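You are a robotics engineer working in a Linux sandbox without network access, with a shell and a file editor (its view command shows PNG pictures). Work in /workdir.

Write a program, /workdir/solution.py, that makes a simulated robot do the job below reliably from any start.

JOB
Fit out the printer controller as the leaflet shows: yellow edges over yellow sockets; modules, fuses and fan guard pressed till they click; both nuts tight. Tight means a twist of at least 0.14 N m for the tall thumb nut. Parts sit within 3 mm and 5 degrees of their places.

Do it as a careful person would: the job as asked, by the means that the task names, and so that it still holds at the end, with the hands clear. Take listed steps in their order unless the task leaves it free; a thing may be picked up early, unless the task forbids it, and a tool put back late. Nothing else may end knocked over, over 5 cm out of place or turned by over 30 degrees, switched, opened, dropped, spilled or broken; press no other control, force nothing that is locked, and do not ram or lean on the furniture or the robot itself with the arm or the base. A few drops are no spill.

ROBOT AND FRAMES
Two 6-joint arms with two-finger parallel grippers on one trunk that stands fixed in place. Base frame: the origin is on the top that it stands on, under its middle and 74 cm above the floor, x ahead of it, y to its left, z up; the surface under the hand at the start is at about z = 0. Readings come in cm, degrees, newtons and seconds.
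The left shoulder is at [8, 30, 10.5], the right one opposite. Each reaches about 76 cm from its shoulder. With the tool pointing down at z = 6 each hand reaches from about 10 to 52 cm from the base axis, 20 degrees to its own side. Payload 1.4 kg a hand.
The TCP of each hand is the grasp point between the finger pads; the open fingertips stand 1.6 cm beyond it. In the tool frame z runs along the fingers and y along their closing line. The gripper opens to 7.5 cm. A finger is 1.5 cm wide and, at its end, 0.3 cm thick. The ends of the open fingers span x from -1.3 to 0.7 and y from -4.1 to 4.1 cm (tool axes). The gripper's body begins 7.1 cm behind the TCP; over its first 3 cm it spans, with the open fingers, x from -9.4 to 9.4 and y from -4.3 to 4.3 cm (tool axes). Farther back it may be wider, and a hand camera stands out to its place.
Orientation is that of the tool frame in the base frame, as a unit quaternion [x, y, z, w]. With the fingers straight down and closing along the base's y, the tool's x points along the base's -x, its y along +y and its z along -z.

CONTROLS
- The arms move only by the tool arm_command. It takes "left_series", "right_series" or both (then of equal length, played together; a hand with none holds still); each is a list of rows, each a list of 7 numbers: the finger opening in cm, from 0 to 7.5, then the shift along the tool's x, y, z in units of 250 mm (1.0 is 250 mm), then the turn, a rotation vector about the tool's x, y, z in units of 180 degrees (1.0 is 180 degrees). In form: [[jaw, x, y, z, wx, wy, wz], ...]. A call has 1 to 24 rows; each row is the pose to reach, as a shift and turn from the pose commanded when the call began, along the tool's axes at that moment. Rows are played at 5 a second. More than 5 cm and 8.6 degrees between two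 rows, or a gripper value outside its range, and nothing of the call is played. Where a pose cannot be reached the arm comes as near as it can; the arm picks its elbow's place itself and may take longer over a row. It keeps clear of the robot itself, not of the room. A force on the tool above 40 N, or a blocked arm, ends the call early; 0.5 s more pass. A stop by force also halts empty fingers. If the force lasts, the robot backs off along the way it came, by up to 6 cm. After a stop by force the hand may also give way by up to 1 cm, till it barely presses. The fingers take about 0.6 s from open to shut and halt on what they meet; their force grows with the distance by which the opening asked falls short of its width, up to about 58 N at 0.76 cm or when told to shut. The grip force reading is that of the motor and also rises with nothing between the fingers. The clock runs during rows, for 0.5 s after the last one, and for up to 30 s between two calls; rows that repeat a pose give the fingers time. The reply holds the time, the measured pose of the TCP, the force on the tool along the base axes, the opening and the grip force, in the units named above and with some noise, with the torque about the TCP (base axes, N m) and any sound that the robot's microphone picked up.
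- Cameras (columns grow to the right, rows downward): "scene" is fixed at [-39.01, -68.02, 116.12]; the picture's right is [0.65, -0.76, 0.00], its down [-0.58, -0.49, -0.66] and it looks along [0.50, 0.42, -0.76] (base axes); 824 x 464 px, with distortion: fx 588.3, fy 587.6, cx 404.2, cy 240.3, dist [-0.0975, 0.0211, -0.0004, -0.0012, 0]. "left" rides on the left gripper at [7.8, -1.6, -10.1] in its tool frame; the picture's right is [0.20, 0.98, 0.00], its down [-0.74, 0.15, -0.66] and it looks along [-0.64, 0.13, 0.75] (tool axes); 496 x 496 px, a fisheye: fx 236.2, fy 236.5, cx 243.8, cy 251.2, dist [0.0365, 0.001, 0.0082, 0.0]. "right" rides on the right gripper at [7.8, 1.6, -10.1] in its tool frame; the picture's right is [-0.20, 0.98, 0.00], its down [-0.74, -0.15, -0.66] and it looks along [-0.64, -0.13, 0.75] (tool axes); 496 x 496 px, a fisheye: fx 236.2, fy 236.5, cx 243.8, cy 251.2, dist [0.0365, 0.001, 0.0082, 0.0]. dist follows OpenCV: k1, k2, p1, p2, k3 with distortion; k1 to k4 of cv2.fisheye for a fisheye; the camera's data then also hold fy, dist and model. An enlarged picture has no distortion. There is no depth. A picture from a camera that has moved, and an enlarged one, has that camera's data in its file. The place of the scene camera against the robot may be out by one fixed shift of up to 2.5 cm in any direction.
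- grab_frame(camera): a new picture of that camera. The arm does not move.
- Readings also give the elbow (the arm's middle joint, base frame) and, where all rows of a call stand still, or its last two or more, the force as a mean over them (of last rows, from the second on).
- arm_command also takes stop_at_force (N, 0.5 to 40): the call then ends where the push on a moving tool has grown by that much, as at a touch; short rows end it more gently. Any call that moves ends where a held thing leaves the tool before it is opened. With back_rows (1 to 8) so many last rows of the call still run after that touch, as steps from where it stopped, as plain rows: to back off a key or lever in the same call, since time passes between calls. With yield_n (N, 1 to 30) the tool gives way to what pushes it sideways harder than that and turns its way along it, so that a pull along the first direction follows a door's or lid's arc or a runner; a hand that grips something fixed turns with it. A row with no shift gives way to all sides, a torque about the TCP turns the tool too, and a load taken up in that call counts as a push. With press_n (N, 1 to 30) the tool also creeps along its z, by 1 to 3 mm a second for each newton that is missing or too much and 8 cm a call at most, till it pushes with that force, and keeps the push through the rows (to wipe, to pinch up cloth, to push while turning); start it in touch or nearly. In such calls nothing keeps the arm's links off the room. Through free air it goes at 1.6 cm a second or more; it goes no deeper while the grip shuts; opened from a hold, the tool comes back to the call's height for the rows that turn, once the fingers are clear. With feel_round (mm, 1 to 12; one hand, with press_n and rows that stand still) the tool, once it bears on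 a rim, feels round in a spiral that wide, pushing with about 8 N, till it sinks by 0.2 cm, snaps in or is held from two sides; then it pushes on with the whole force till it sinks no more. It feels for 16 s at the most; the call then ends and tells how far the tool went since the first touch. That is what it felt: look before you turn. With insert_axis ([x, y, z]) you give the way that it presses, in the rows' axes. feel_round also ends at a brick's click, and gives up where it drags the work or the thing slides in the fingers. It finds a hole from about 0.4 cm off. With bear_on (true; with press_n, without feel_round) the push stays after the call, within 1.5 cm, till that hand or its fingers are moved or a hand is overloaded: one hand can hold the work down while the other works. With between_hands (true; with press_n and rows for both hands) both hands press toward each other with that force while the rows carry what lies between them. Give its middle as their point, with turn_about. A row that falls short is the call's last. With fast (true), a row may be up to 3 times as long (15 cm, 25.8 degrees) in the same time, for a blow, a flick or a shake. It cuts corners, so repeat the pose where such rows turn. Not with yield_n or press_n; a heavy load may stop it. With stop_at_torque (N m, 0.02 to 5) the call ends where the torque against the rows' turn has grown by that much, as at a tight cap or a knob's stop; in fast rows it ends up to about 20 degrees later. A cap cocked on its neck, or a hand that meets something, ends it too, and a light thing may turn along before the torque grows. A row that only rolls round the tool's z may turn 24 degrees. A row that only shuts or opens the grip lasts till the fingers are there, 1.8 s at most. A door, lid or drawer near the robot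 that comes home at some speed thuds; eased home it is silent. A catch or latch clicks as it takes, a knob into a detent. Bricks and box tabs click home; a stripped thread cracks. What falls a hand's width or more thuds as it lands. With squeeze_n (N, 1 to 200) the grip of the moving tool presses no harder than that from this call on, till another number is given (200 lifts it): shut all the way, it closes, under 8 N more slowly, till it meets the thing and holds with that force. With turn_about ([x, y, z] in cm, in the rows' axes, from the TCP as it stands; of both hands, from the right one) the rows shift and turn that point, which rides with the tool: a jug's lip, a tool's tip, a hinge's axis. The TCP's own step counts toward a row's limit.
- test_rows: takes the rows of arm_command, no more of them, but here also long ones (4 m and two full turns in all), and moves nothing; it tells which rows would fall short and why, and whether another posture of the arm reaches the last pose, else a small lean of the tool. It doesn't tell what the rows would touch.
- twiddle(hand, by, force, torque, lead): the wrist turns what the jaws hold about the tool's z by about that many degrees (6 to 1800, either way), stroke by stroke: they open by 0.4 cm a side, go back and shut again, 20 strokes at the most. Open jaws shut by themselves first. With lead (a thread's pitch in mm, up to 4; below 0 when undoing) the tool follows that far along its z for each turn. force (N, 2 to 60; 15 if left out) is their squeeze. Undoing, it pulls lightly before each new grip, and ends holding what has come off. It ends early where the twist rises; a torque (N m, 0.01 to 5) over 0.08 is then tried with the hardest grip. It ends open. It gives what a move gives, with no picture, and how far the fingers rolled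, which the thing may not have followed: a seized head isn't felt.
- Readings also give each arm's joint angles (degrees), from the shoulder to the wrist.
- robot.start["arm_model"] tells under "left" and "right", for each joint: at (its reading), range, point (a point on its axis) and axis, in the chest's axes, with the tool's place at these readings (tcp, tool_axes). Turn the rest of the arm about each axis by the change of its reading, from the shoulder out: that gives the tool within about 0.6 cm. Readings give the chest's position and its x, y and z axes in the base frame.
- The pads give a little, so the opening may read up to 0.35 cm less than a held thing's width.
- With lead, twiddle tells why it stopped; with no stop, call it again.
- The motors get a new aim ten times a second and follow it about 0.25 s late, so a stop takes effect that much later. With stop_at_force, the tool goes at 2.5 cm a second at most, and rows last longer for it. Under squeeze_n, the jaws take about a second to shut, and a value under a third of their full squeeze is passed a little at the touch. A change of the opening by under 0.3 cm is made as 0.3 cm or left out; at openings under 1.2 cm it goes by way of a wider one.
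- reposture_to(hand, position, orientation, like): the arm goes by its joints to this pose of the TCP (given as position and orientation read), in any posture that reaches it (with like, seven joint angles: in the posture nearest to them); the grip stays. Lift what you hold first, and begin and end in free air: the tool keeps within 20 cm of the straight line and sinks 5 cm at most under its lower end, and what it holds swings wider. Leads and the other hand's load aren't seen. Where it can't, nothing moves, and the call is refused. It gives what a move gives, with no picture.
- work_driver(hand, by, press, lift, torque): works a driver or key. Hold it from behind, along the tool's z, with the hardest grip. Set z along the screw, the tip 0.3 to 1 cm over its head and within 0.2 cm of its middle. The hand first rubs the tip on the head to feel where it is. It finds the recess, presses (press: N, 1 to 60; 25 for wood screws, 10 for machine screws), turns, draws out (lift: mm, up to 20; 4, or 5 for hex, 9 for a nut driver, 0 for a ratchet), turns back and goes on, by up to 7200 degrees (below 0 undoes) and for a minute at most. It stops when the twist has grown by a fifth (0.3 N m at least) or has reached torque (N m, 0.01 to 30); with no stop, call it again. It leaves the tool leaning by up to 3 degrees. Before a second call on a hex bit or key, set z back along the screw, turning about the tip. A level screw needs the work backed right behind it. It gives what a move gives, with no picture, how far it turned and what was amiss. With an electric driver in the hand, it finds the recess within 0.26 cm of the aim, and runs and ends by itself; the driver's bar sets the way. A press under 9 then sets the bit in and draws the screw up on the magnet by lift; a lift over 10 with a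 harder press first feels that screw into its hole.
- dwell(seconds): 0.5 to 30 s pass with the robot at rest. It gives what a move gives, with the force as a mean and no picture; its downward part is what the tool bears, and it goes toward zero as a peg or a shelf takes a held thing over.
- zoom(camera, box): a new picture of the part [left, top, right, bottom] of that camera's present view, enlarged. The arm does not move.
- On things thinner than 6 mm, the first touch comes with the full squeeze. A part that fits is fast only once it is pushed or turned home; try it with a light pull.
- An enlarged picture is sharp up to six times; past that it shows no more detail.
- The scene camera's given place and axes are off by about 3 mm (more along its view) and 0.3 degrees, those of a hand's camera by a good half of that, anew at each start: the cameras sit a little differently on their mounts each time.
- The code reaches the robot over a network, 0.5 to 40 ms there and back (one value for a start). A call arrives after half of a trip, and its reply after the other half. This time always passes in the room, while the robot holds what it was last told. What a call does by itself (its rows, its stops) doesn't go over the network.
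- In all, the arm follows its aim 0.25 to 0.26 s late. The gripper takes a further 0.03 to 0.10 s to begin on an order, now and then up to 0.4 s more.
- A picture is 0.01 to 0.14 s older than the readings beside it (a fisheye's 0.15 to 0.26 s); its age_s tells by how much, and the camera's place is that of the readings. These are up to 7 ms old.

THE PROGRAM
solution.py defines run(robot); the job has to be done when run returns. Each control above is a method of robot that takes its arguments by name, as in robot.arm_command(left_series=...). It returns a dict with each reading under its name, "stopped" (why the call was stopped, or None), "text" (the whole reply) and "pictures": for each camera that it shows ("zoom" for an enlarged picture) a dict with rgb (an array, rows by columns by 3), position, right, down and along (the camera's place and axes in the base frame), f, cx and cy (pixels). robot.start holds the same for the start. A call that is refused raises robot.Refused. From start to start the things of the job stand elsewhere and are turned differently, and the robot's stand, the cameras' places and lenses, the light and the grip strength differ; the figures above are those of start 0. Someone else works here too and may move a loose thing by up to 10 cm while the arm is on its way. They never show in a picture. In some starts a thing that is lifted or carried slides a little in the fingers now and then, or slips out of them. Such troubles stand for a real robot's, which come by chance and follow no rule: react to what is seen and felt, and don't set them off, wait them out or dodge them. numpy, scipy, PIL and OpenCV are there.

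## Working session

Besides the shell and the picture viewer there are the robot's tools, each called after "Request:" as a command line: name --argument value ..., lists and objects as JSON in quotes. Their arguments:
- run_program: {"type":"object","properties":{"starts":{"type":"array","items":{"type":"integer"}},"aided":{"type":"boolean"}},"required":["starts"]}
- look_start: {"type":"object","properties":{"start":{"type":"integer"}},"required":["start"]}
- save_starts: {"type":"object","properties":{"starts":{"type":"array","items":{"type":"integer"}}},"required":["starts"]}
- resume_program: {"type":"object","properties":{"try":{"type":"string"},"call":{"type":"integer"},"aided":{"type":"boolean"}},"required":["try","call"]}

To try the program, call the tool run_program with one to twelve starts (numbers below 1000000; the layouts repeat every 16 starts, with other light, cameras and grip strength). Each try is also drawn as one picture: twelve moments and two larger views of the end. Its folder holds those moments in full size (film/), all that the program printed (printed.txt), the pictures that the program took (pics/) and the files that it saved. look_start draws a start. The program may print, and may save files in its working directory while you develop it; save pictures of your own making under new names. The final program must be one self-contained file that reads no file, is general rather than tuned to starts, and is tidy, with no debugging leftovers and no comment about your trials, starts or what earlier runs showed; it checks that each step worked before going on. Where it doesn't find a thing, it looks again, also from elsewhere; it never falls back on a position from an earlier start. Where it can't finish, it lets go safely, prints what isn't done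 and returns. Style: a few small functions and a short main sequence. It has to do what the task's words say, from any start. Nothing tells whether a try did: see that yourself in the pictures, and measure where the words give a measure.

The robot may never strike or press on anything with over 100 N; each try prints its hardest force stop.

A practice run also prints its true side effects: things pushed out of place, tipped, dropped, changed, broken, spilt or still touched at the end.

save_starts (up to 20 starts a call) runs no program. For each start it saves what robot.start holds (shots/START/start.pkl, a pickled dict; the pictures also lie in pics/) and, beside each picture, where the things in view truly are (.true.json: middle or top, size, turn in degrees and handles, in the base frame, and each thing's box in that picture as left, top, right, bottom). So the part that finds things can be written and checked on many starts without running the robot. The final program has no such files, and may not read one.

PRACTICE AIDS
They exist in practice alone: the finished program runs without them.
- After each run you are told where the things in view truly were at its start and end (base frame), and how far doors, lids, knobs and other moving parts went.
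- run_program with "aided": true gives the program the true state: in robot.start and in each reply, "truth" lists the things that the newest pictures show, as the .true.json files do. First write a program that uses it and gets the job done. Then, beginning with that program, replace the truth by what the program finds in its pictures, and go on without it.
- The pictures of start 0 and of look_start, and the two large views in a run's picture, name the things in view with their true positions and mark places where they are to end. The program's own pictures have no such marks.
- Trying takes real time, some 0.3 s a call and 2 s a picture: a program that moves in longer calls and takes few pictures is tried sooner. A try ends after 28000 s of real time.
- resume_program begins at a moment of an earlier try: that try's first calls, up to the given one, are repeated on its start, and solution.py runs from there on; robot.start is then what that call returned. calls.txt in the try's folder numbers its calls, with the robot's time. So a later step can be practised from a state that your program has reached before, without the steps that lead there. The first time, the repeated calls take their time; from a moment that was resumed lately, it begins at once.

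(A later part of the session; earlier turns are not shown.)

```bash
cd /workdir; cat src/b_solids* src/c_models*; cat dev/lib.py; cat dev/r_full.py dev/hook.py
```

```text
# ---------------------------------------------------------------- colours

MAT = np.array([66, 92, 119]) / 255
PALETTE = {  # ranges of hue, saturation and brightness, once a picture is balanced on the mat
    "blue": (218, 234, 0.55, 1.00, 0.10, 9.00),
    "red": (-2, 9, 0.50, 1.00, 0.12, 9.00),
    "green": (115, 138, 0.35, 1.00, 0.14, 9.00),
    "yellow": (39, 54, 0.55, 1.00, 0.12, 9.00),
    "teal": (165, 190, 0.45, 1.00, 0.07, 9.00),
    "dark": (-180, 180, 0.00, 0.22, 0.00, 0.27),
    "grey": (-180, 180, 0.00, 0.16, 0.08, 0.60),
    "light": (-180, 180, 0.00, 0.20, 0.22, 9.00),
    "board": (124, 145, 0.28, 0.62, 0.12, 0.60),
    "mat": (205, 214, 0.33, 0.52, 0.12, 0.80),
    "wood": (26, 35, 0.48, 0.72, 0.12, 1.00),
    "pink": (-15, -5, 0.30, 0.45, 0.25, 1.20),
    "hole": (-180, 180, 0.00, 1.00, 0.00, 9.00),
}
COLOURS, RANGES, NOTHING = list(PALETTE), np.array(list(PALETTE.values()), np.float32), -1
BACKGROUND = np.array([dict(mat=1, wood=1, pink=1, dark=0.3, board=0.3, light=0.1).get(c, 0) for c in COLOURS], np.float32)


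def likeness(rgb, ranges):
    """From 0 to 1: how well pixels fit ranges of the palette. Dull and dark pixels are judged leniently."""
    hue, saturation, value = np.moveaxis(cv2.cvtColor(rgb, cv2.COLOR_RGB2HSV)[..., None], -2, 0)
    hue_from, hue_to, dullest, fullest, darkest, brightest = np.moveaxis(ranges, -1, 0)
    off_hue = abs((hue - (hue_from + hue_to) / 2 + 180) % 360 - 180) - (hue_to - hue_from) / 2
    misses = (off_hue / (3.5 + 0.5 / (saturation * value + 0.001)),
              np.maximum(dullest - saturation, saturation - fullest) / (0.07 + 0.012 / (value + 0.001)),
              np.maximum(darkest - value, value - brightest) / (0.02 + 0.2 * value))
    return np.exp(-sum(np.maximum(miss, 0) ** 2 for miss in misses))


# ---------------------------------------------------------------- shapes made of convex solids

def prism(outline, low, high, colour):
    """A solid as its lower ring, its upper ring (both anticlockwise) and its colour."""
    rings = [np.column_stack([outline, np.full(len(outline), z)]) for z in (low, high)]
    return rings[0], rings[1], colour


def box(x, y, long, wide, low, high, colour, corner=0.0):
    outline = np.array([(1, 1), (-1, 1), (-1, -1), (1, -1)]) * (long / 2 - corner, wide / 2 - corner) + (x, y)
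    if corner:
        angles = np.radians(np.arange(4)[:, None] * 90 + np.linspace(0, 90, 4))
        outline = outline[:, None] + corner * np.stack([np.cos(angles), np.sin(angles)], -1)
    return prism(outline.reshape(-1, 2), low, high, colour)


def rod(x, y, diameter, low, high, colour, sides=14):
    angles = np.arange(sides) * 2 * np.pi / sides
    return prism((x, y) + diameter / 2 * np.column_stack([np.cos(angles), np.sin(angles)]), low, high, colour)


def bar(start, end, radius):
    """A block about a line."""
    frame = frame_along(end - start, X + 0.3 * Y, start)
    return placed(frame, [rod(0, 0, 2.1 * radius, -radius, length(end - start) + radius, "dark", 8)])[0]


def placed(frame, solids):
    return [(moved(frame, low), moved(frame, high), colour) for low, high, colour in solids]


class Shape:
    """Convex solids that can be hit by rays, with points spaced along their edges."""

    def __init__(self, solids, spacing=0.1):
        self.solids, self.spans = solids, []
        normals, anchors, corners, edges = [], [], [], []
        for low, high, _ in solids:
            n, face, corner = len(low), len(normals), len(corners)
            self.spans.append(slice(face, face + n + 2))
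            cap = unit(np.cross(low[1] - low[0], low[-1] - low[0]))
            normals += [*unit(np.cross(np.roll(low, -1, 0) - low, high - low)), -cap, cap]
            anchors += [*low, low[0], high[0]]
            corners += [*low, *high]
            for i, j in zip(range(n), np.roll(range(n), -1)):
                edges += [(corner + i, corner + j, face + i, face + n),
                          (corner + n + i, corner + n + j, face + i, face + n + 1),
                          (corner + j, corner + n + j, face + i, face + j)]
        self.normals, self.corners, edges = np.array(normals), np.array(corners), np.array(edges)
        self.offsets = (self.normals * anchors).sum(1)
        self.colours = np.array([COLOURS.index(solid[2]) for solid in solids])
        self.centre = (self.corners.min(0) + self.corners.max(0)) / 2
        self.radius, self.sizes = length(self.corners - self.centre).max(), np.ptp(self.corners, axis=0)
        self.bounds = box(*self.centre[:2], *self.sizes[:2], self.corners[:, 2].min(), self.corners[:, 2].max(), "dark")
        counts = np.floor(length(self.corners[edges[:, 1]] - self.corners[edges[:, 0]]) / spacing + 0.7).astype(int)
        shares = np.concatenate([(np.arange(count) + 0.5) / max(count, 1) for count in counts])[:, None]
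        start, end, *self.faces = np.repeat(edges, counts, axis=0).T
        along = self.corners[end] - self.corners[start]
        self.points, self.tangents = self.corners[start] + shares * along, unit(along)
        self.sharp = (self.normals[self.faces[0]] * self.normals[self.faces[1]]).sum(1) < 0.6

    def cast(self, eye, rays):
        """For rays from one point: how many ray lengths away each hits, and the colour that it hits."""
        rays, normals = rays.T.astype(np.float32), self.normals.astype(np.float32)
        heights = (self.offsets - self.normals @ eye).astype(np.float32)[:, None]
        depth, colour = np.full(rays.shape[1], np.inf, np.float32), np.full(rays.shape[1], NOTHING)
        for span, paint in zip(self.spans, self.colours):
            slopes = normals[span] @ rays + np.float32(1e-12)
            steps = heights[span] / slopes
            enter, leave = np.where(slopes < 0, steps, -1e9).max(0), np.where(slopes > 0, steps, 1e9).min(0)
            hit = (enter > 0) & (enter <= leave) & (enter < depth)
            depth[hit], colour[hit] = enter[hit], paint
        return depth, colour

    def facing_edges(self, eye):
        """Indices of the edge points that make a line as seen from the eye, unless something hides them."""
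        one, other = (self.normals @ eye > self.offsets)[np.array(self.faces)]
        return np.flatnonzero((one != other) | (one & other & self.sharp))

    def undersides(self):
        """The directions that can point down while the shape lies on level ground, and not on a narrow edge."""
        planes = ConvexHull(self.corners).equations
        heights = -planes[:, :3] @ self.centre - planes[:, 3]
        feet = self.centre + planes[:, :3] * heights[:, None]
        return planes[((feet @ planes[:, :3].T + planes[:, 3]).max(1) < 0.03) & (heights < heights.min() + 1.05), :3]

    def tilt(self, frames):
        """How many degrees poses are from lying on level ground."""
        return angle_between(self.undersides, -frames[..., None, 2, :3]).min(-1)

    def laid_level(self, frame):
        downs = self.undersides @ frame[:3, :3].T
        return turn_onto(downs[downs[:, 2].argmin()], -Z, moved(frame, self.centre)) @ frame

    def clearance(self, points):
        """At least how far points lie outside the shape."""
        heights = self.normals @ points.reshape(-1, 3).T - self.offsets[:, None]
        return np.min([heights[span].max(0) for span in self.spans], 0).reshape(points.shape[:-1])
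# ---------------------------------------------------------------- the things of the job, to size
# A part's origin is under its middle, its z is the way that it is fitted up, and its yellow edge is at +y.

PITCH, DECAL, QUADRANTS = 0.254, 0.002, list(itertools.product((1, -1), repeat=2))
PCB_TOP, SOCKET_TOP, SEATED, STUD_Y, FAN_HOLES = 1.34, 2.13, 1.53, 9.2, 1.6


def pin_rows(apart_by, yellow_pins, dark_pins):
    solids = []
    for y, count, colour in ((apart_by / 2, yellow_pins, "yellow"), (-apart_by / 2, dark_pins, "dark")):
        solids += [box((k - (count - 1) / 2) * PITCH, y, 0.066, 0.066, 0, 0.6, "yellow") for k in range(count)]
        solids.append(box(0, y, count * PITCH, 0.24, 0.6, 0.85, colour))
    return solids


def driver_solids(colour):
    fins = [box(0, 0.24 * k, 1.4, 0.1, 1.3, 2.3, colour) for k in range(-2, 3)]
    return pin_rows(1.27, 8, 8) + fins + [box(0, 0, 2.03, 1.51, 0.85, 1.0, "dark"), box(0, 0, 1.4, 1.07, 1.0, 1.3, colour),
                                          box(0, 0.65, 2.0, 0.19, 1.0, 1.1, "yellow")]


def relay_solids():
    return pin_rows(1.0, 6, 4) + [box(0, 0, 1.87, 1.56, 0.86, 2.35, "grey"), box(0, 0.68, 1.77, 0.22, 2.35, 2.38, "yellow")]


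def radio_solids():
    return pin_rows(2.0, 7, 7) + [box(0.3, 0, 2.89, 2.39, 0.85, 0.99, "blue"), box(-0.06, 0, 1.54, 1.45, 0.99, 1.48, "light"),
                                  box(0, 1.09, 1.72, 0.215, 0.99, 1.08, "yellow")]


def fuse_solids(colour):
    blades = [box(0, y, 0.06, 0.53, 0, 0.63, "light") for y in (0.47, -0.47)]
    return blades + [box(0, 0, 0.38, 1.9, 0.63, 1.58, colour), box(0, 0, 0.5, 1.9, 1.58, 1.875, colour)]


def bore(x, y, diameter, height, sides=14):
    return rod(x, y, diameter, -DECAL, height + DECAL, "hole", sides)


def nut_solids():
    return [rod(0, 0, 1.31, 0, 0.4, "yellow", 24), rod(0, 0, 1.92, 0.4, 3.8, "dark", 32), bore(0, 0, 0.68, 3.8)]


def fan_solids():
    holes = [bore(a * FAN_HOLES, b * FAN_HOLES, 0.49, 1) for a, b in QUADRANTS]
    return holes + [box(0, 0, 4.02, 4.02, 0, 1, "dark", 0.32), rod(0, 0, 3.7, -DECAL, 1 + DECAL, "dark", 32),
                    rod(0, 0, 1.51, 1, 1 + 2 * DECAL, "light", 24)]


def guard_solids():
    holes = [bore(a * FAN_HOLES, b * FAN_HOLES, 0.44, 0.79) for a, b in QUADRANTS]
    bars = [box(0, y, 2 * np.sqrt(1.33 ** 2 - y ** 2), 0.16, -2 * DECAL, 0.79 + 2 * DECAL, "yellow") for y in (-0.9, -0.3, 0.3, 0.9)]
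    return holes + bars + [box(0, 0, 4.2, 4.2, 0, 0.79, "yellow", 0.3), bore(0, 0, 2.66, 0.79, 32)]


def lid_solids():
    solids = [box(0, 0, 11.4, 16.4, 0, 3.2, "light"), box(0, 0, 4.8, 4.8, 3.2, 4.59, "teal", 0.42),
              rod(0, 0, 3.6, 4.59, 4.59 + DECAL, "teal", 32)]
    solids += [rod(a * FAN_HOLES, b * FAN_HOLES, 0.38, 4.59, 6.15, "teal") for a, b in QUADRANTS]
    for side in (1, -1):
        solids += [box(0, side * STUD_Y, 2, 2, 0, 0.68, "light", 0.2), rod(0, side * STUD_Y, 0.65, 0.68, 0.68 + DECAL, "hole")]
        solids += [box(0, side * (4.2 + 0.7 * k), 6, 0.24, 3.2, 3.2 + DECAL, "dark") for k in range(5)]
    return solids


DRIVER_SPOTS, RELAY_SPOTS = [(2.6, 5.4), (2.6, 1.8), (2.6, -1.8), (2.6, -5.4)], [(-2.4, 5.4), (-2.4, 1.8)]
RADIO_SPOT, FUSE_SPOTS = (-2.6, -1.9), {"green": (-3.6, -5.6), "red": (-1.0, -5.6)}


def socket(x, y, long, wide, colour, wall=0.085):
    return [box(x, y, long, wide, PCB_TOP, SOCKET_TOP, colour),
            box(x, y, long - 2 * wall, wide - 2 * wall, SOCKET_TOP, SOCKET_TOP + DECAL, "dark")]


def module_sockets(x, y, apart_by, yellow_pins, dark_pins):
    return (socket(x, y + apart_by / 2, yellow_pins * PITCH + 0.205, 0.5, "yellow")
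            + socket(x, y - apart_by / 2, dark_pins * PITCH + 0.205, 0.5, "dark")
            + [box(x, y, 2.45, 2.86, PCB_TOP, PCB_TOP + DECAL, "light"), box(x, y, 2.31, 2.71, PCB_TOP, PCB_TOP + 2 * DECAL, "board")])


def board_solids():
    """The plate with its tray and circuit board; the origin is under the plate's middle."""
    solids = [box(0, 0, 16, 24, 0, 0.4, "dark", 0.6), box(0, 0, 10, 15, 0.4, PCB_TOP, "board")]
    for side in (1, -1):
        solids += [box(side * 5.56, 0, 0.3, 16.42, 0.4, 1.62, "light"), box(0, side * 8.06, 11.42, 0.3, 0.4, 1.62, "light"),
                   box(0, side * 9.16, 2, 1.9, 0.4, 1.56, "light", 0.2), rod(0, side * STUD_Y, 0.55, 1.56, 3.07, "grey")]
    for spots, *sizes in ((DRIVER_SPOTS, 1.27, 8, 8), (RELAY_SPOTS, 1.0, 6, 4), ([RADIO_SPOT], 2.0, 7, 7)):
        solids += [solid for spot in spots for solid in module_sockets(*spot, *sizes)]
    solids += [solid for colour, spot in FUSE_SPOTS.items() for solid in socket(*spot, 0.66, 2.0, colour, 0.165)]
    solids += [rod(4.3, y, 0.65, PCB_TOP, 1.98, "light") for y in (-3.6, 0, 3.6)]
    return solids + [box(-0.2, 3.6, 1.0, 1.2, PCB_TOP, 1.455, "dark")]
import glob,os,sys,pickle,time,json
for _f in sorted(glob.glob('/workdir/src/*.py')): exec(compile(open(_f).read(),_f,'exec'))
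np.set_printoptions(precision=3,suppress=True,linewidth=200)
def shot(s): return pickle.load(open(f'/workdir/shots/{s}/start.pkl','rb'))
def truth(s):
    out=[]
    for c in ('scene','left','right'):
        for t in json.load(open(f'/workdir/shots/{s}/pics/000_{c}.true.json'))['things']:
            if not any(t['name']==o['name'] and t['centre']==o['centre'] for o in out): out.append(t)
    return out
def load(path):
    p=json.load(open(path[:-4]+'.json')); p={k:(np.array(v) if isinstance(v,list) else v) for k,v in p.items()}
    p['rgb']=cv2.imread(path)[:,:,::-1].copy(); return p
def show(ims,name='m',cols=None):
    cols=cols or len(ims); H=max(i.shape[0] for i in ims); W=max(i.shape[1] for i in ims)
    ims=[np.pad(i,((0,H-i.shape[0]+2),(0,W-i.shape[1]+2),(0,0))) for i in ims]; ims+=[ims[0]*0]*(-len(ims)%cols)
    cv2.imwrite(f'/workdir/pics/{name}.png',np.vstack([np.hstack(ims[i:i+cols]) for i in range(0,len(ims),cols)])[:,:,::-1])
def plot(x,ys,title='',size=(300,220),line=False):
    im=np.full((size[1],size[0],3),255,np.uint8); x=np.asarray(x,float); ys=np.atleast_2d(np.asarray(ys,float))
    x0,x1,y0,y1=x.min(),x.max(),np.nanmin(ys),np.nanmax(ys); f=lambda a,b:(int(10+(a-x0)/(x1-x0+1e-9)*(size[0]-20)),int(size[1]-10-(b-y0)/(y1-y0+1e-9)*(size[1]-35)))
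    cv2.line(im,f(x0,0),f(x1,0),(180,)*3); cv2.line(im,f(0,y0),f(0,y1),(180,)*3)
    for y,c in zip(ys,[(200,0,0),(0,0,200),(0,150,0),(0,0,0),(200,120,0),(160,0,160)]):
        for i,(a,b) in enumerate(zip(x,y)):
            if np.isfinite(b):
                cv2.circle(im,f(a,b),2,c,-1)
                if line and i: cv2.line(im,f(x[i-1],y[i-1]),f(a,b),c)
    cv2.putText(im,'%s x %.2f..%.2f y %.2f..%.2f'%(title,x0,x1,y0,y1),(2,12),0,.38,(0,0,0)); return im
def view_of(p,gain=1.,blockers=()):
    if isinstance(p,str): p=load(p)
    return View(p,gain,frame_along(p['along'],p['right'],p['position']),blockers)
def draw(v,items,size=None,crop=None):
    im=(255*np.clip(v.rgb,0,1)**.7).astype(np.uint8)
    for (sh,T),c in zip(items,[(255,0,255),(0,255,255),(255,255,0),(0,255,0)]*9):
        for u in np.round(v.pixels(moved(T,Outline(v,sh,T,3000).points))).astype(int): im[u[1],u[0]]=c; im[u[1]+1,u[0]]=(255,255,255)
    if crop:
        sh,T=items[0]; C=moved(T,sh.centre); r=int(min(400,crop*sh.radius*v.focal/length(C-v.eye))); c=np.clip(v.pixels(C),0,495).astype(int)+r
        im=np.pad(im,((r,r),(r,r),(0,0)))[c[1]-r:c[1]+r,c[0]-r:c[0]+r]
    return cv2.resize(im,(size,size),interpolation=cv2.INTER_AREA) if size else im
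def label(im,t): im=im.copy(); cv2.putText(im,t,(2,11),0,.38,(0,0,0),3); cv2.putText(im,t,(2,11),0,.38,(255,255,255)); return im
exec(compile(open('/workdir/dev/hook.py').read().split("_init=View.__init__")[0],'hook','exec'))
exec(compile('class Pk'+open('/workdir/dev/hook.py').read().split("class Pk")[1],'hook','exec'))
np.set_printoptions(precision=2,suppress=True,linewidth=200)
def run_dir(r): return r if '/' in r else '/workdir/runs/'+r
def bench_of(r,name='bench.pkl'): return load_bench(run_dir(r)+'/'+name,None)
def cases(r):
    out=[]
    with open(run_dir(r)+'/cases.pkl','rb') as f:
        while True:
            try: out.append(pickle.load(f))
            except EOFError: return out
def case_view(c): return View(load(c['file']),c['gain'],c['camera'],[(Shape(s,99),T) for s,T in c['blockers']])
def case_shape(c):
    n=c['shape']
    return Shape(n,.15) if not isinstance(n,str) else BOARD if n=='board' else LEAFLET if n=='leaflet' else next(k.shape for k in KINDS if k.name==n)
def chart_image(ch): return (255*np.clip(ch.rgb*np.where(ch.ignored[...,None],.45,1),0,1)**.7).astype(np.uint8)[::-1,::-1].copy()
def chart_px(ch,p): c=(np.asarray(p)[:2]-ch.points[0,0,:2])/CHART_CELL; return int(ch.quality.shape[1]-1-c[1]),int(ch.quality.shape[0]-1-c[0])

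def plan_bench(s):
    b=load_bench('/workdir/dev/benches/%d.pkl'%s,None); b.chart.mark(b.board,b.leaflet); b.notes=[]
    for a in b.arms: a.palm_spheres=np.concatenate([beads(*l) for l in palm(a.mount[:3,3])]); a.palm_solids=[bar(*l) for l in palm(a.mount[:3,3])]
    return b
TRACED+='find inspect identify pick_up close_in take_hold look_in_hand hand_over lay_down fetch chart_anew Bench.park Fitting.carry_out Fitting.post_watcher Fitting.press_home Fitting.screw_down Fitting.tighten take_stock clear_hands'.split()
_sight=Fitting.sight
def _logged(s):
    v=_sight(s); m=to_twist(inverse(s.goal)@s.part); log('miss',m[:3],np.round(np.degrees(m[3:]),1),'views',len(v),'held',fmt(s.arm.held)); return v
Fitting.sight=_logged
_step=do_step
def do_step(bench,kind,place):
    n=STEPS.index((kind,place)); save_bench(bench,'bench%d_%d.pkl'%(n,Dev.calls)); log('STEP',n); _step(bench,kind,place); log('DONE',n)
_run=run
def run(robot): Dev.limit=2000; dev_run(robot,_run)
_play=Arm.play
def _logged_play(s,postures,**k):
    m0,l0=s.motors.copy(),s.lead.copy(); _play(s,postures,**k)
    with open('moves.pkl','ab') as f: pickle.dump(dict(side=s.side,m0=m0,l0=l0,path=np.array(postures),m1=s.motors.copy(),call=Dev.calls,force=s.force),f)
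Arm.play=_logged_play
# ================================================================ development hook
import json, os, pickle, time, traceback, sys, io
np.set_printoptions(precision=2, suppress=True, linewidth=200)
class Dev: calls=0; t=0.; depth=0; file=None; cases=[]; truth={}; bench=None; cpu=0.; offset=0; limit=10**9
def log(*a):
    if Dev.file is None: Dev.file=open('log.txt','w',buffering=1)
    print('%4d %6.1f'%(Dev.calls,Dev.t),'  '*Dev.depth,*a,file=Dev.file)
def fmt(v):
    if isinstance(v,Arm): return v.side
    if isinstance(v,Kind): return v.name
    if isinstance(v,Sighting): return '<%s share %.2f n %d>'%(fmt(v.frame),v.share,v.count)
    if isinstance(v,np.ndarray):
        if v.shape==(4,4): return '[%.2f %.2f %.2f z(%.2f %.2f %.2f) x(%.2f %.2f %.2f)]'%(*v[:3,3],*v[:3,2],*v[:3,0])
        return str(v) if v.size<8 else 'array%s'%(v.shape,)
    if isinstance(v,(tuple,list)): return '('+', '.join(fmt(e) for e in v[:6])+')'
    if isinstance(v,float): return '%.2f'%v
    if isinstance(v,(int,str,bool,type(None),np.bool_)): return str(v)
    return ''
class Proxy:
    def __init__(s,robot): s.robot=robot; s.start=robot.start; s.Refused=robot.Refused; s.note(robot.start)
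    def note(s,r):
        for c,p in r.get('pictures',{}).items():
            os.makedirs('my',exist_ok=True); p['file']='%s/my/%03d_%s.png'%(os.getcwd(),Dev.calls,c); cv2.imwrite(p['file'],p['rgb'][...,::-1],[cv2.IMWRITE_PNG_COMPRESSION,1])
            json.dump({k:np.asarray(v).tolist() for k,v in p.items() if k!='rgb'},open(p['file'][:-4]+'.json','w'))
        Dev.t=r.get('t',Dev.t)
    def __getattr__(s,name):
        def call(**k):
            t=time.process_time()-Dev.cpu
            if Dev.calls>Dev.limit: raise RuntimeError('call budget')
            try: r=getattr(s.robot,name)(**k)
            except s.Refused as e: log('REFUSED',name,e); raise
            Dev.calls+=1; s.note(r); Dev.cpu=time.process_time()
            if name not in('zoom','grab_frame'):
                side=k.get('hand') or ('left' if 'left_series' in k else 'right'); rows=k.get(side+'_series',[[0]])
                words=r['text'].split('\n')[0] if 'left_position' in r else r['text']
                log('.',name[:3],side[0],len(rows),{a:b for a,b in k.items() if 'series' not in a and a not in('hand','insert_axis')} or '','jaw %.2f gap %.2f grip %.0f'%(rows[-1][0],r[side+'_finger_gap'],r[side+'_grip_force']),
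                    'p',np.array(r[side+'_position']),'F',np.round(r[side+'_contact_force']).astype(int),'M%.2f'%r[side+'_moment'][2] if 'stop_at_torque' in k else '','cpu %.1f'%t if t>.5 else '',words_of(r))
            return r
        return call
def words_of(r):
    import re
    lines=[l for l in r['text'].split('\n') if not re.match(r'\s*(t|left|right|chest|stops)[_ :]',l)]
    return re.sub(r'\s+',' ',' | '.join(lines))[:400]
def shape_name(sh):
    for k in KINDS:
        if k.shape is sh: return k.name
    return 'board' if sh is BOARD else 'leaflet' if sh is LEAFLET else sh.solids
def trace(name,owner=None):
    f=getattr(owner,name) if owner else globals()[name]
    def g(*a,**k):
        log(name,*[fmt(v) for v in a],*['%s=%s'%(n,fmt(v)) for n,v in k.items()]); Dev.depth+=1
        try: r=f(*a,**k)
        except Setback as e: log('SETBACK',e); raise
        finally: Dev.depth-=1
        if r is not None: log('=',name,fmt(r))
        return r
    setattr(owner,name,g) if owner else globals().__setitem__(name,g)
def record(name):
    f=globals()[name]
    def g(view,shape,*a,**k):
        if getattr(Dev,'inside',0): return f(view,shape,*a,**k)
        Dev.inside=1
        try: r=f(view,shape,*a,**k)
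        finally: Dev.inside=0
        n=shape_name(shape)
        vd=lambda view: dict(file=view.file,gain=view.gain,camera=view.camera,blockers=[(b.solids,T) for b,T in view.blockers])
        also=[vd(v) for v in a[3]] if name=='fit' and len(a)>3 else []
        with open('cases.pkl','ab') as out:
            pickle.dump(dict(fn=name,call=Dev.calls,**vd(view),also=also,shape=n,args=a[:3] if also else a,kw=k,frame=r.frame,share=r.share,count=r.count),out)
        log('~',name+'2'*bool(also),n if isinstance(n,str) else 'shape',fmt(r))
        return r
    globals()[name]=g
_init=View.__init__
def _view_init(s,picture,gain,*a,**k): _init(s,picture,gain,*a,**k); s.file=picture.get('file'); s.gain=gain
View.__init__=_view_init
for _n in ('fit','track','search'): record(_n)
TRACED='get_bearings sweep study_board find_leaflet'.split()
class Pk(pickle.Pickler):
    def persistent_id(s,o):
        if isinstance(o,Kind): return ('kind',o.name)
        if isinstance(o,Proxy): return ('robot',)
        if type(o).__module__==Bench.__module__ and not isinstance(o,type):
            if id(o) in s.seen: return ('ref',id(o))
            s.seen[id(o)]=o; return ('obj',id(o),type(o).__name__)
def save_bench(bench,name):
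    if isinstance(bench.chart.__dict__.get('colours'),dict): bench.chart.forget_colours()
    with open(name,'wb') as f:
        p=Pk(f); p.seen={}; p.dump(bench); done=set()
        while len(done)<len(p.seen):
            for i,o in list(p.seen.items()):
                if i not in done: done.add(i); p.dump((i,o.__dict__))
def load_bench(name,robot):
    objs={}
    class U(pickle.Unpickler):
        def persistent_load(s,k):
            if k[0]=='kind': return next(x for x in KINDS if x.name==k[1])
            if k[0]=='robot': return robot
            if k[0]=='obj': objs[k[1]]=object.__new__(globals()[k[2]])
            return objs[k[1]]
    with open(name,'rb') as f:
        u=U(f); bench=u.load()
        while True:
            try: i,d=u.load()
            except EOFError: return bench
            objs[i].__dict__.update(d)
def dev_run(robot,body):
    for n in TRACED:
        if '.' in n: trace(n.split('.')[1],globals()[n.split('.')[0]])
        elif n in globals(): trace(n)
    t=time.time()
    try: body(Proxy(robot))
    except Exception: log(traceback.format_exc()); print('CRASH',traceback.format_exc().strip().split('\n')[-1][:200])
    print(os.path.basename(os.getcwd()),'t %.0f real %.0f calls %d'%(Dev.t,time.time()-t,Dev.calls))
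def patch_bench(b):
    ch=b.chart
    if not hasattr(ch,'tray'): ch.mark(b.board,b.leaflet)
    return b
```

```bash
cd /workdir/dev; export OMP_NUM_THREADS=1 OPENBLAS_NUM_THREADS=1; cat im.py; cat lg; python im.py 400 3 026_start49:84 :85 :418 :421 026_start48:497 :498
```

```text
from lib import *
def im(run,call):
    f=glob.glob(run_dir(run)+'/my/%03d_*.png'%call)[0]; return label((255*np.clip(view_of(f).rgb,0,1)**.7).astype(np.uint8),'%s %s'%(run[-2:],os.path.basename(f)[:-4]))
if __name__=='__main__':
    size,cols=int(sys.argv[1]),int(sys.argv[2]); ims=[]
    for a in sys.argv[3:]:
        r,c=a.split(':'); run=r or run
        ims.append(cv2.resize(im(run,int(c)),(size,size),interpolation=cv2.INTER_AREA))
    show(ims,cols=cols)
#!/usr/bin/env python
"""lg RUN from to [level 0..3 | regex to keep] [width]"""
import sys,re
run,a,b=sys.argv[1],int(sys.argv[2]),int(sys.argv[3]); lv=sys.argv[4] if len(sys.argv)>4 else '1'; w=int(sys.argv[5]) if len(sys.argv)>5 else 130
keep={'0':r'STEP|SETBACK|REFUSED|stopped|Error|^\d+ (lay_down|chart_anew|note_)|heard: (?!snap)'}
keep['1']=keep['0']+r'|miss|= identify|^\d+ (inspect|hand_over|screw)|heard|feel|torque'
keep['2']=r'^\d+ (?!= (find|inspect|close_in|pick_up|fetch|hand_over)|find|close_in|pick_up|look_in|identify|park|~|fetch|carry)'
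keep['3']=r'^\d+ (?!= (find|inspect|pick_up|fetch|hand_over)|find|close_in|pick_up|identify|park|fetch|carry)'
last=''
for l in open('/workdir/runs/%s/log.txt'%run):
    m=re.match(r'\s*(\d+)\s+[\d.]+\s+(.*)',l)
    if not m or not a<=int(m[1])<=b: continue
    l=m[1]+' '+m[2]
    for x,y in ((r' +',' '),(r'\b0\.(\d)',r'.\1'),(r' x\([^)]*\)',''),(r' cpu [\d.]+',''),('; the commanded pose is now.*',''),(' share ',' '),(r'\. arm ',''),(r' n \d+>','>'),(' jaw ',' j'),(' gap ',' g'),(' grip ',' f'),(r"['{}:]",''),('axis driver','drv'),('thumb nut','nut'),(r'\[ ','['),(r' \]',']'),(' views ',' v')): l=re.sub(x,y,l)
    if lv in '01': l=re.sub(' held .*| z\\(.*','',l)
    if re.search(keep.get(lv,lv).replace('heard:','heard'),l) and l!=last: print(l[:w].rstrip()); last=l
```

View /workdir/pics/m.png

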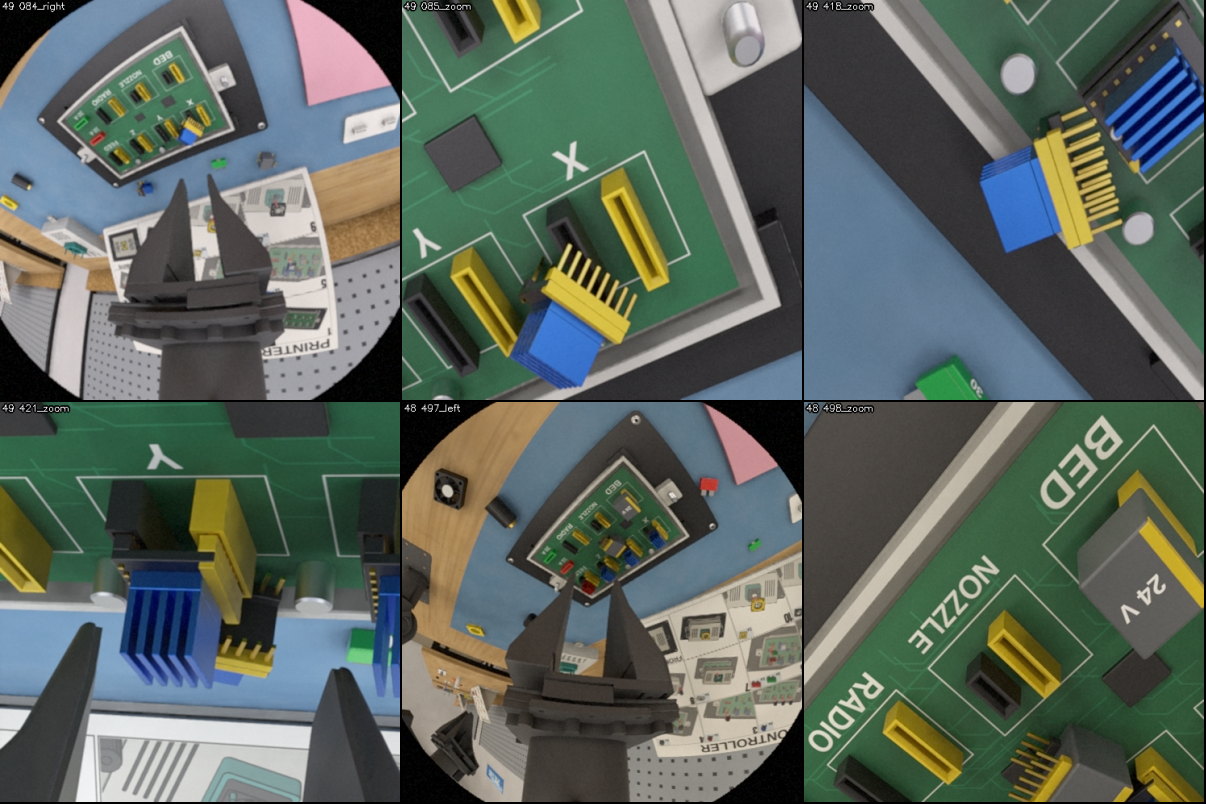

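```bash
cd /workdir; dev/lg 026_start49 70 135 3 170; echo; dev/lg 026_start49 410 440 3 170
```

```text
70 ~ track drv <[31.37 14.96 13.34 z(-.76 -.54 .36)] .38>
70 ~ search drv <[31.37 14.93 13.37 z(-.76 -.55 .36)] .41>
70 ~ fit drv <[31.38 14.96 13.36 z(-.76 -.55 .36)] .36>
71 r 7 j2.47 g2.46 f0 p [28.58 13.31 15.13] F [-1 -1 0]
72 r 6 j2.47 g2.46 f0 p [28.5 13.38 14.98] F [0 -2 0]
72 = close_in [31.43 15.26 13.14 z(-.75 -.55 .37)]
73 r 2 j.00 g.97 f52 p [28.42 13.4 14.89] F [0 -2 2]
74 r 2 j.00 g.97 f52 p [28.42 13.4 14.89] F [-1 -2 2]
75 l 2 j3.04 g3.05 f0 p [31.11 15.1 13.31] F [-1 1 0]
76 l 8 j3.04 g3.05 f0 p [30.58 18.5 17.06] F [-2 -1 0]
76 look_in_hand right
77 ~ track drv <[31.42 15.05 13.24 z(-.77 -.53 .36)] .44>
77 ~ fit drv <[31.42 15.04 13.25 z(-.76 -.54 .36)] .39>
78 l 16 j3.04 g3.05 f0 p [26.72 39.89 22.11] F [0 0 1]
79 r 15 j.00 g.97 f52 p [40.32 -4.66 11.53] F [-2 -1 1]
80 r 15 j.00 g.00 f36 p [36.62 -14.31 7.15] F [1 0 0] stopped in row 13 (right hand) the held thing left the tool
80 SETBACK a part has slipped out
80 take_stock
81 r 2 j.00 g.00 f35 p [36.64 -14.29 7.14] F [0 0 -1]
82 r 2 j1.70 g1.70 f0 p [36.64 -14.28 7.14] F [-1 -1 0]
82 inspect right drv [36.9 -14.72 .6]
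83 r 8 j1.70 g1.70 f0 p [37.06 -14.63 11.41] F [-1 -1 -1]
85 ~ search drv <[37.68 -14.84 1.00 z(.47 -.88 .09)] .12>
85 ~ search relay <[37.32 -15.17 1.01 z(.48 -.83 .29)] .12>
85 ~ search radio <[38.26 -15.36 1.77 z(.05 -.79 -.61)] .07>
85 ~ search nut <[36.72 -13.85 .62 z(-.01 -.98 .18)] .28>
85 ~ search fan <[38.35 -16.18 .63 z(-.04 -.04 -1.00)] .10>
85 = identify (None, None)
85 inspect right drv [44.25 -27. .6]
86 r 10 j1.70 g1.70 f0 p [41.99 -29.42 12.27] F [0 0 0]
88 ~ search drv <[43.52 -28.46 .92 z(.44 .88 -.18)] .50>
88 ~ search relay <[44.98 -29.49 -2.61 z(.43 .90 -.03)] .31>
88 ~ search radio <[45.34 -27.74 -.81 z(-.30 .15 -.94)] .08>
88 ~ search nut <[43.86 -27.01 .39 z(-.99 -.13 .04)] .06>
88 ~ search fan <[41.04 -26.97 -.32 z(-.11 .04 -.99)] .04>
88 = identify (drv, [43.52 -28.46 .92 z(.44 .88 -.18)])
89 r 22 j3.43 g3.40 f0 p [43.39 -28.58 5.51] F [0 0 -1]
89 take_hold right drv [43.52 -28.46 .92 z(.44 .88 -.18)] 2.03
90 ~ track drv <[43.38 -28.28 .90 z(.42 .89 -.17)] .48>
90 ~ fit drv <[43.38 -28.28 .91 z(.42 .89 -.17)] .31>
91 r 6 j3.43 g3.40 f0 p [43.22 -28.13 4.33] F [-2 1 0]
92 ~ track drv <[43.38 -28.30 .87 z(.42 .89 -.17)] .48>
92 ~ fit drv <[43.38 -28.31 .88 z(.42 .89 -.17)] .30>
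93 r 7 j3.43 g3.40 f0 p [43.32 -27.78 2.44] F [-2 0 0]
94 r 6 j3.43 g3.40 f0 p [43.23 -27.9 2.43] F [0 0 -1]
94 = close_in [43.38 -28.30 .87 z(.42 .89 -.17)]
95 r 2 j.00 g1.94 f52 p [43.27 -27.87 2.45] F [1 0 0]
96 r 2 j.00 g1.94 f52 p [43.28 -27.87 2.46] F [1 -1 0]
97 r 7 j.00 g1.94 f52 p [42.87 -28.64 5.71] F [0 1 0]
97 look_in_hand right
98 ~ track drv <[42.90 -28.98 4.19 z(.39 .91 -.16)] .45>
98 ~ fit drv <[42.88 -29.00 4.21 z(.39 .90 -.17)] .27>
98 hand_over right (2.60, 5.40, 1.53)
99 r 15 j.00 g1.94 f52 p [38.08 1.48 15.92] F [-1 -1 -1]
99 look_in_hand right
100 ~ track drv <[39.14 2.26 14.17 z(-.23 .74 .63)] .24>
100 ~ search drv <[38.79 3.13 14.57 z(.24 .90 .37)] .17>
100 ~ fit drv <[39.14 2.24 14.17 z(-.23 .74 .63)] .17>
101 r 12 j.00 g1.94 f52 p [34.05 -5.64 12.12] F [2 0 1]
102 ~ track drv <[35.38 -5.46 10.58 z(-.60 .79 -.09)] .37>
102 ~ search drv <[35.38 -5.46 10.57 z(-.60 .79 -.09)] .36>
102 ~ fit drv <[35.39 -5.47 10.58 z(-.60 .79 -.09)] .24>
102 SETBACK no clear way
102 take_stock
103 r 2 j.00 g1.94 f52 p [34.03 -5.64 12.11] F [2 1 1]
103 look_in_hand right
104 ~ track drv <[35.37 -5.47 10.57 z(-.60 .79 -.09)] .36>
104 ~ search drv <[35.37 -5.46 10.57 z(-.60 .79 -.09)] .36>
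104 ~ fit drv <[35.37 -5.47 10.57 z(-.60 .79 -.09)] .24>
104 hand_over right (2.60, 5.40, 1.53)
105 r 14 j.00 g1.94 f52 p [18.6 -4.53 16.64] F [1 0 0]
105 look_in_hand right
106 ~ track drv <[19.41 -3.78 14.78 z(-.03 .73 .68)] .29>
106 ~ search drv <[19.25 -3.69 14.79 z(.12 .71 .69)] .14>
106 ~ fit drv <[19.42 -3.77 14.78 z(-.03 .73 .69)] .20>
107 l 21 j2.80 g2.75 f0 p [18.81 2.72 18.36] F [-1 2 0]
107 take_hold left drv [19.43 -3.77 14.75 z(-.03 .73 .69)] 1.40
108 ~ track drv <[19.41 -3.90 14.60 z(-.04 .75 .66)] .33>
108 ~ search drv <[19.41 -3.90 14.59 z(-.04 .75 .66)] .34>
108 ~ fit drv <[19.41 -3.93 14.60 z(-.03 .75 .66)] .30>
109 l 7 j2.80 g2.75 f0 p [19.15 .09 17.04] F [0 1 0]
110 ~ track drv <[19.39 -3.83 14.56 z(-.03 .75 .66)] .36>
110 ~ search drv <[19.39 -3.83 14.56 z(-.03 .75 .66)] .36>
110 ~ fit drv <[19.40 -3.87 14.56 z(-.03 .75 .66)] .31>
111 l 7 j2.80 g2.75 f0 p [19.3 -1.69 16.37] F [-1 0 0]
112 l 6 j2.80 g2.75 f0 p [19.29 -1.53 16.37] F [1 -1 1]
112 = close_in [19.41 -3.91 14.55 z(-.03 .73 .68)]
113 l 2 j.00 g1.30 f52 p [19.23 -1.6 16.41] F [0 0 0]
114 l 2 j.00 g1.30 f52 p [19.23 -1.59 16.41] F [0 1 -1]
115 r 2 j3.04 g3.05 f0 p [18.57 -4.54 16.6] F [-2 0 -1]
116 r 8 j3.04 g3.05 f0 p [19.07 -9.1 18.61] F [-1 2 -2]
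116 look_in_hand left
117 ~ track drv <[19.41 -3.77 14.61 z(-.04 .75 .66)] .43>
117 ~ fit drv <[19.41 -3.76 14.61 z(-.04 .75 .66)] .40>
117 hand_over left (2.60, 5.40, 1.53)
117 lay_down left
118 r 22 j3.04 g3.05 f0 p [27.34 -40.24 22.79] F [0 1 0]
119 l 14 j.00 g1.30 f52 p [19.88 7.39 4.7] F [1 0 1]
120 l 14 press_n 1.5 j.00 g1.30 f52 p [19.86 7.44 3.82] F [0 0 1]
121 l 2 j1.70 g1.70 f0 p [19.88 7.47 3.75] F [0 1 0]
122 l 2 j2.80 g2.78 f0 p [19.9 7.47 3.75] F [-1 0 0]
123 l 7 j2.80 g2.78 f0 p [19.66 8.24 6.51] F [1 0 -1]
123 inspect left drv [20.05 7.37 .6]
124 l 9 j2.80 g2.78 f0 p [21.33 7.35 10.7] F [-2 2 -1]
126 ~ search drv <[20.02 7.44 .07 z(.01 .01 1.00)] .44>
126 ~ search relay <[20.07 8.05 1.82 z(-.02 -.52 -.85)] .17>
126 ~ search radio <[19.70 7.75 .63 z(.44 -.84 .32)] .13>
126 ~ search nut <[19.94 7.95 2.87 z(-.04 -.04 -1.00)] .11>
126 ~ search fan <[19.65 6.34 .26 z(-.31 .71 -.63)] .03>
126 = identify (drv, [20.02 7.44 .07 z(.01 .01 1.00)])
127 l 20 j2.80 g2.78 f0 p [26.88 39.87 22.14] F [1 0 1]
128 r 13 j2.80 g2.75 f0 p [33.27 -9.73 16.29] F [-1 -1 -2]
129 r 13 j2.80 g2.75 f0 p [18.91 7.87 6.15] F [0 1 0]
129 take_hold right drv [20.02 7.44 .07 z(.01 .01 1.00)] 1.40
130 ~ track drv <[19.98 7.51 .60 z(.01 -.03 1.00)] .42>
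130 ~ fit drv <[19.98 7.50 .61 z(.01 -.03 1.00)] .35>
131 r 6 j2.80 g2.75 f0 p [19.15 7.83 5.01] F [0 2 -1]
132 ~ track drv <[20.03 7.53 .62 z(.01 -.03 1.00)] .43>
132 ~ fit drv <[20.03 7.53 .62 z(.01 -.03 1.00)] .35>
133 r 6 j2.80 g2.75 f0 p [19.02 7.9 5.09] F [1 2 -1]
134 ~ track drv <[19.97 7.54 .65 z(.01 -.03 1.00)] .44>
134 ~ fit drv <[19.97 7.54 .65 z(.01 -.03 1.00)] .36>
135 r 7 j2.80 g2.75 f0 p [18.8 8.1 3.33] F [0 0 1]
135 = close_in [19.87 7.86 .13 z(.01 -.03 1.00)]

411 ~ search drv <[25.44 21.30 -.76 z(-.16 -.08 .98)] .03>
411 ~ search relay <[26.27 21.10 -1.94 z(-.37 .11 .92)] .26>
411 ~ search radio <[26.00 20.67 -2.27 z(.42 .71 .56)] .12>
411 ~ search nut <[26.92 20.66 -2.48 z(-.47 .22 .86)] .09>
411 ~ search fan <[24.94 20.42 .30 z(-.60 .34 -.73)] .04>
411 = identify (None, None)
411 inspect right drv [45. -15.5 .6]
412 l 11 j3.02 g3.02 f0 p [26.84 39.77 22.25] F [0 -1 -1]
413 r 20 j1.77 g1.78 f0 p [41.2 -12.15 12.3] F [-2 -2 -1]
415 ~ search drv <[44.86 -15.47 1.02 z(.25 -.02 -.97)] .03>
415 ~ search relay <[45.50 -15.26 -1.24 z(-.21 -.15 .97)] .13>
415 ~ search radio <[44.84 -15.25 -.97 z(.78 -.23 .59)] .10>
415 ~ search nut <[46.33 -14.90 -2.44 z(-.37 -.21 .91)] .10>
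415 ~ search fan <[41.44 -15.89 -.86 z(-.03 -.00 1.00)] .02>
415 = identify (None, None)
415 inspect right drv [40.75 -18.25 .6]
416 r 9 j1.77 g1.78 f0 p [40.99 -16. 10.92] F [-2 -1 -1]
418 ~ search drv <[38.10 -17.78 2.12 z(.93 -.37 .05)] .55>
418 ~ search relay <[38.44 -17.30 1.54 z(.91 -.38 .15)] .44>
418 ~ search radio <[41.38 -16.61 -2.22 z(-.07 -.52 -.85)] .24>
418 ~ search nut <[41.44 -17.04 -.51 z(.01 1.00 -.00)] .29>
418 ~ search fan <[40.43 -17.96 -1.28 z(-.18 -.02 .98)] .15>
418 = identify (drv, [38.10 -17.78 2.12 z(.93 -.37 .05)])
419 r 18 j1.77 g1.78 f0 p [27.17 -40.24 22.76] F [-1 0 2]
420 l 22 j3.43 g3.43 f0 p [36.19 -17.45 5.53] F [-1 2 0]
420 take_hold left drv [38.10 -17.78 2.12 z(.93 -.37 .05)] 2.03
421 ~ track drv <[38.47 -17.60 2.25 z(.93 -.37 .08)] .16>
421 ~ search drv <[36.84 -17.96 1.79 z(-.00 -.00 1.00)] .39>
421 ~ fit drv <[36.80 -17.94 1.81 z(-.01 -.00 1.00)] .34>
421 SETBACK a part lies otherwise than it seemed
422 l 2 j3.43 g3.43 f0 p [36.21 -17.45 5.53] F [-2 2 0]
423 l 7 j3.43 g3.43 f0 p [33.73 -16.67 8.38] F [-1 2 -2]
423 SETBACK a part lies otherwise than it seemed
423 take_stock
423 inspect right drv [39.17 -18.21 1.89]
424 l 21 j3.43 g3.43 f0 p [26.59 39.87 22.11] F [1 0 1]
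425 r 16 j1.77 g1.78 f0 p [40.17 -18.41 12.27] F [-3 -1 0]
427 ~ search drv <[38.08 -17.82 2.08 z(.93 -.37 .05)] .50>
427 ~ search relay <[37.97 -17.85 2.78 z(.93 -.37 .05)] .35>
427 ~ search radio <[41.68 -15.97 -2.28 z(.00 -.36 -.93)] .28>
427 ~ search nut <[42.14 -16.24 -2.12 z(-.01 1.00 .03)] .26>
427 ~ search fan <[39.96 -20.45 .73 z(-.08 .13 -.99)] .12>
427 = identify (drv, [38.08 -17.82 2.08 z(.93 -.37 .05)])
428 r 16 j1.77 g1.78 f0 p [27.07 -40.01 22.53] F [0 0 0]
429 l 22 j3.43 g3.43 f0 p [36.27 -17.32 5.85] F [-2 4 0]
429 take_hold left drv [38.08 -17.82 2.08 z(.93 -.37 .05)] 2.03
430 ~ track drv <[38.58 -17.62 2.17 z(.93 -.37 .08)] .17>
430 ~ search drv <[36.84 -17.95 1.76 z(-.00 -.00 1.00)] .40>
430 ~ fit drv <[36.81 -17.94 1.76 z(-.01 -.00 1.00)] .34>
430 SETBACK a part lies otherwise than it seemed
431 l 2 j3.43 g3.43 f0 p [36.29 -17.33 5.85] F [-2 4 0]
432 l 7 j3.43 g3.43 f0 p [33.96 -16.36 8.74] F [2 -4 0]
432 SETBACK a part lies otherwise than it seemed
432 take_stock
432 inspect right drv [39.15 -18.24 1.84]
433 l 21 j3.43 g3.43 f0 p [26.63 39.93 22.42] F [1 0 1]
434 r 12 j1.77 g1.78 f0 p [39.75 -21.02 12.83] F [-3 -1 -1]
436 ~ search drv <[38.08 -17.82 2.02 z(.92 -.37 .07)] .45>
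436 ~ search relay <[38.61 -17.27 1.26 z(.94 -.34 .05)] .29>
436 ~ search radio <[39.74 -17.29 .35 z(1.00 -.04 -.06)] .07>
436 ~ search nut <[39.92 -18.67 2.12 z(-.04 -1.00 .06)] .34>
436 ~ search fan <[40.42 -19.34 1.28 z(-.54 .13 -.83)] .13>
436 = identify (drv, [38.08 -17.82 2.02 z(.92 -.37 .07)])
437 r 12 j1.77 g1.78 f0 p [27.06 -39.99 22.88] F [1 1 2]
438 l 22 j3.43 g3.43 f0 p [36.16 -17.41 6.46] F [0 1 0]
438 take_hold left drv [38.08 -17.82 2.02 z(.92 -.37 .07)] 2.03
439 ~ track drv <[38.28 -17.55 2.29 z(.93 -.37 .07)] .18>
439 ~ search drv <[36.83 -17.95 1.77 z(-.01 -.00 1.00)] .38>
439 ~ fit drv <[36.82 -17.95 1.77 z(-.01 -.00 1.00)] .33>
439 SETBACK a part lies otherwise than it seemed
440 l 2 j3.43 g3.43 f0 p [36.17 -17.4 6.44] F [-1 2 0]
```

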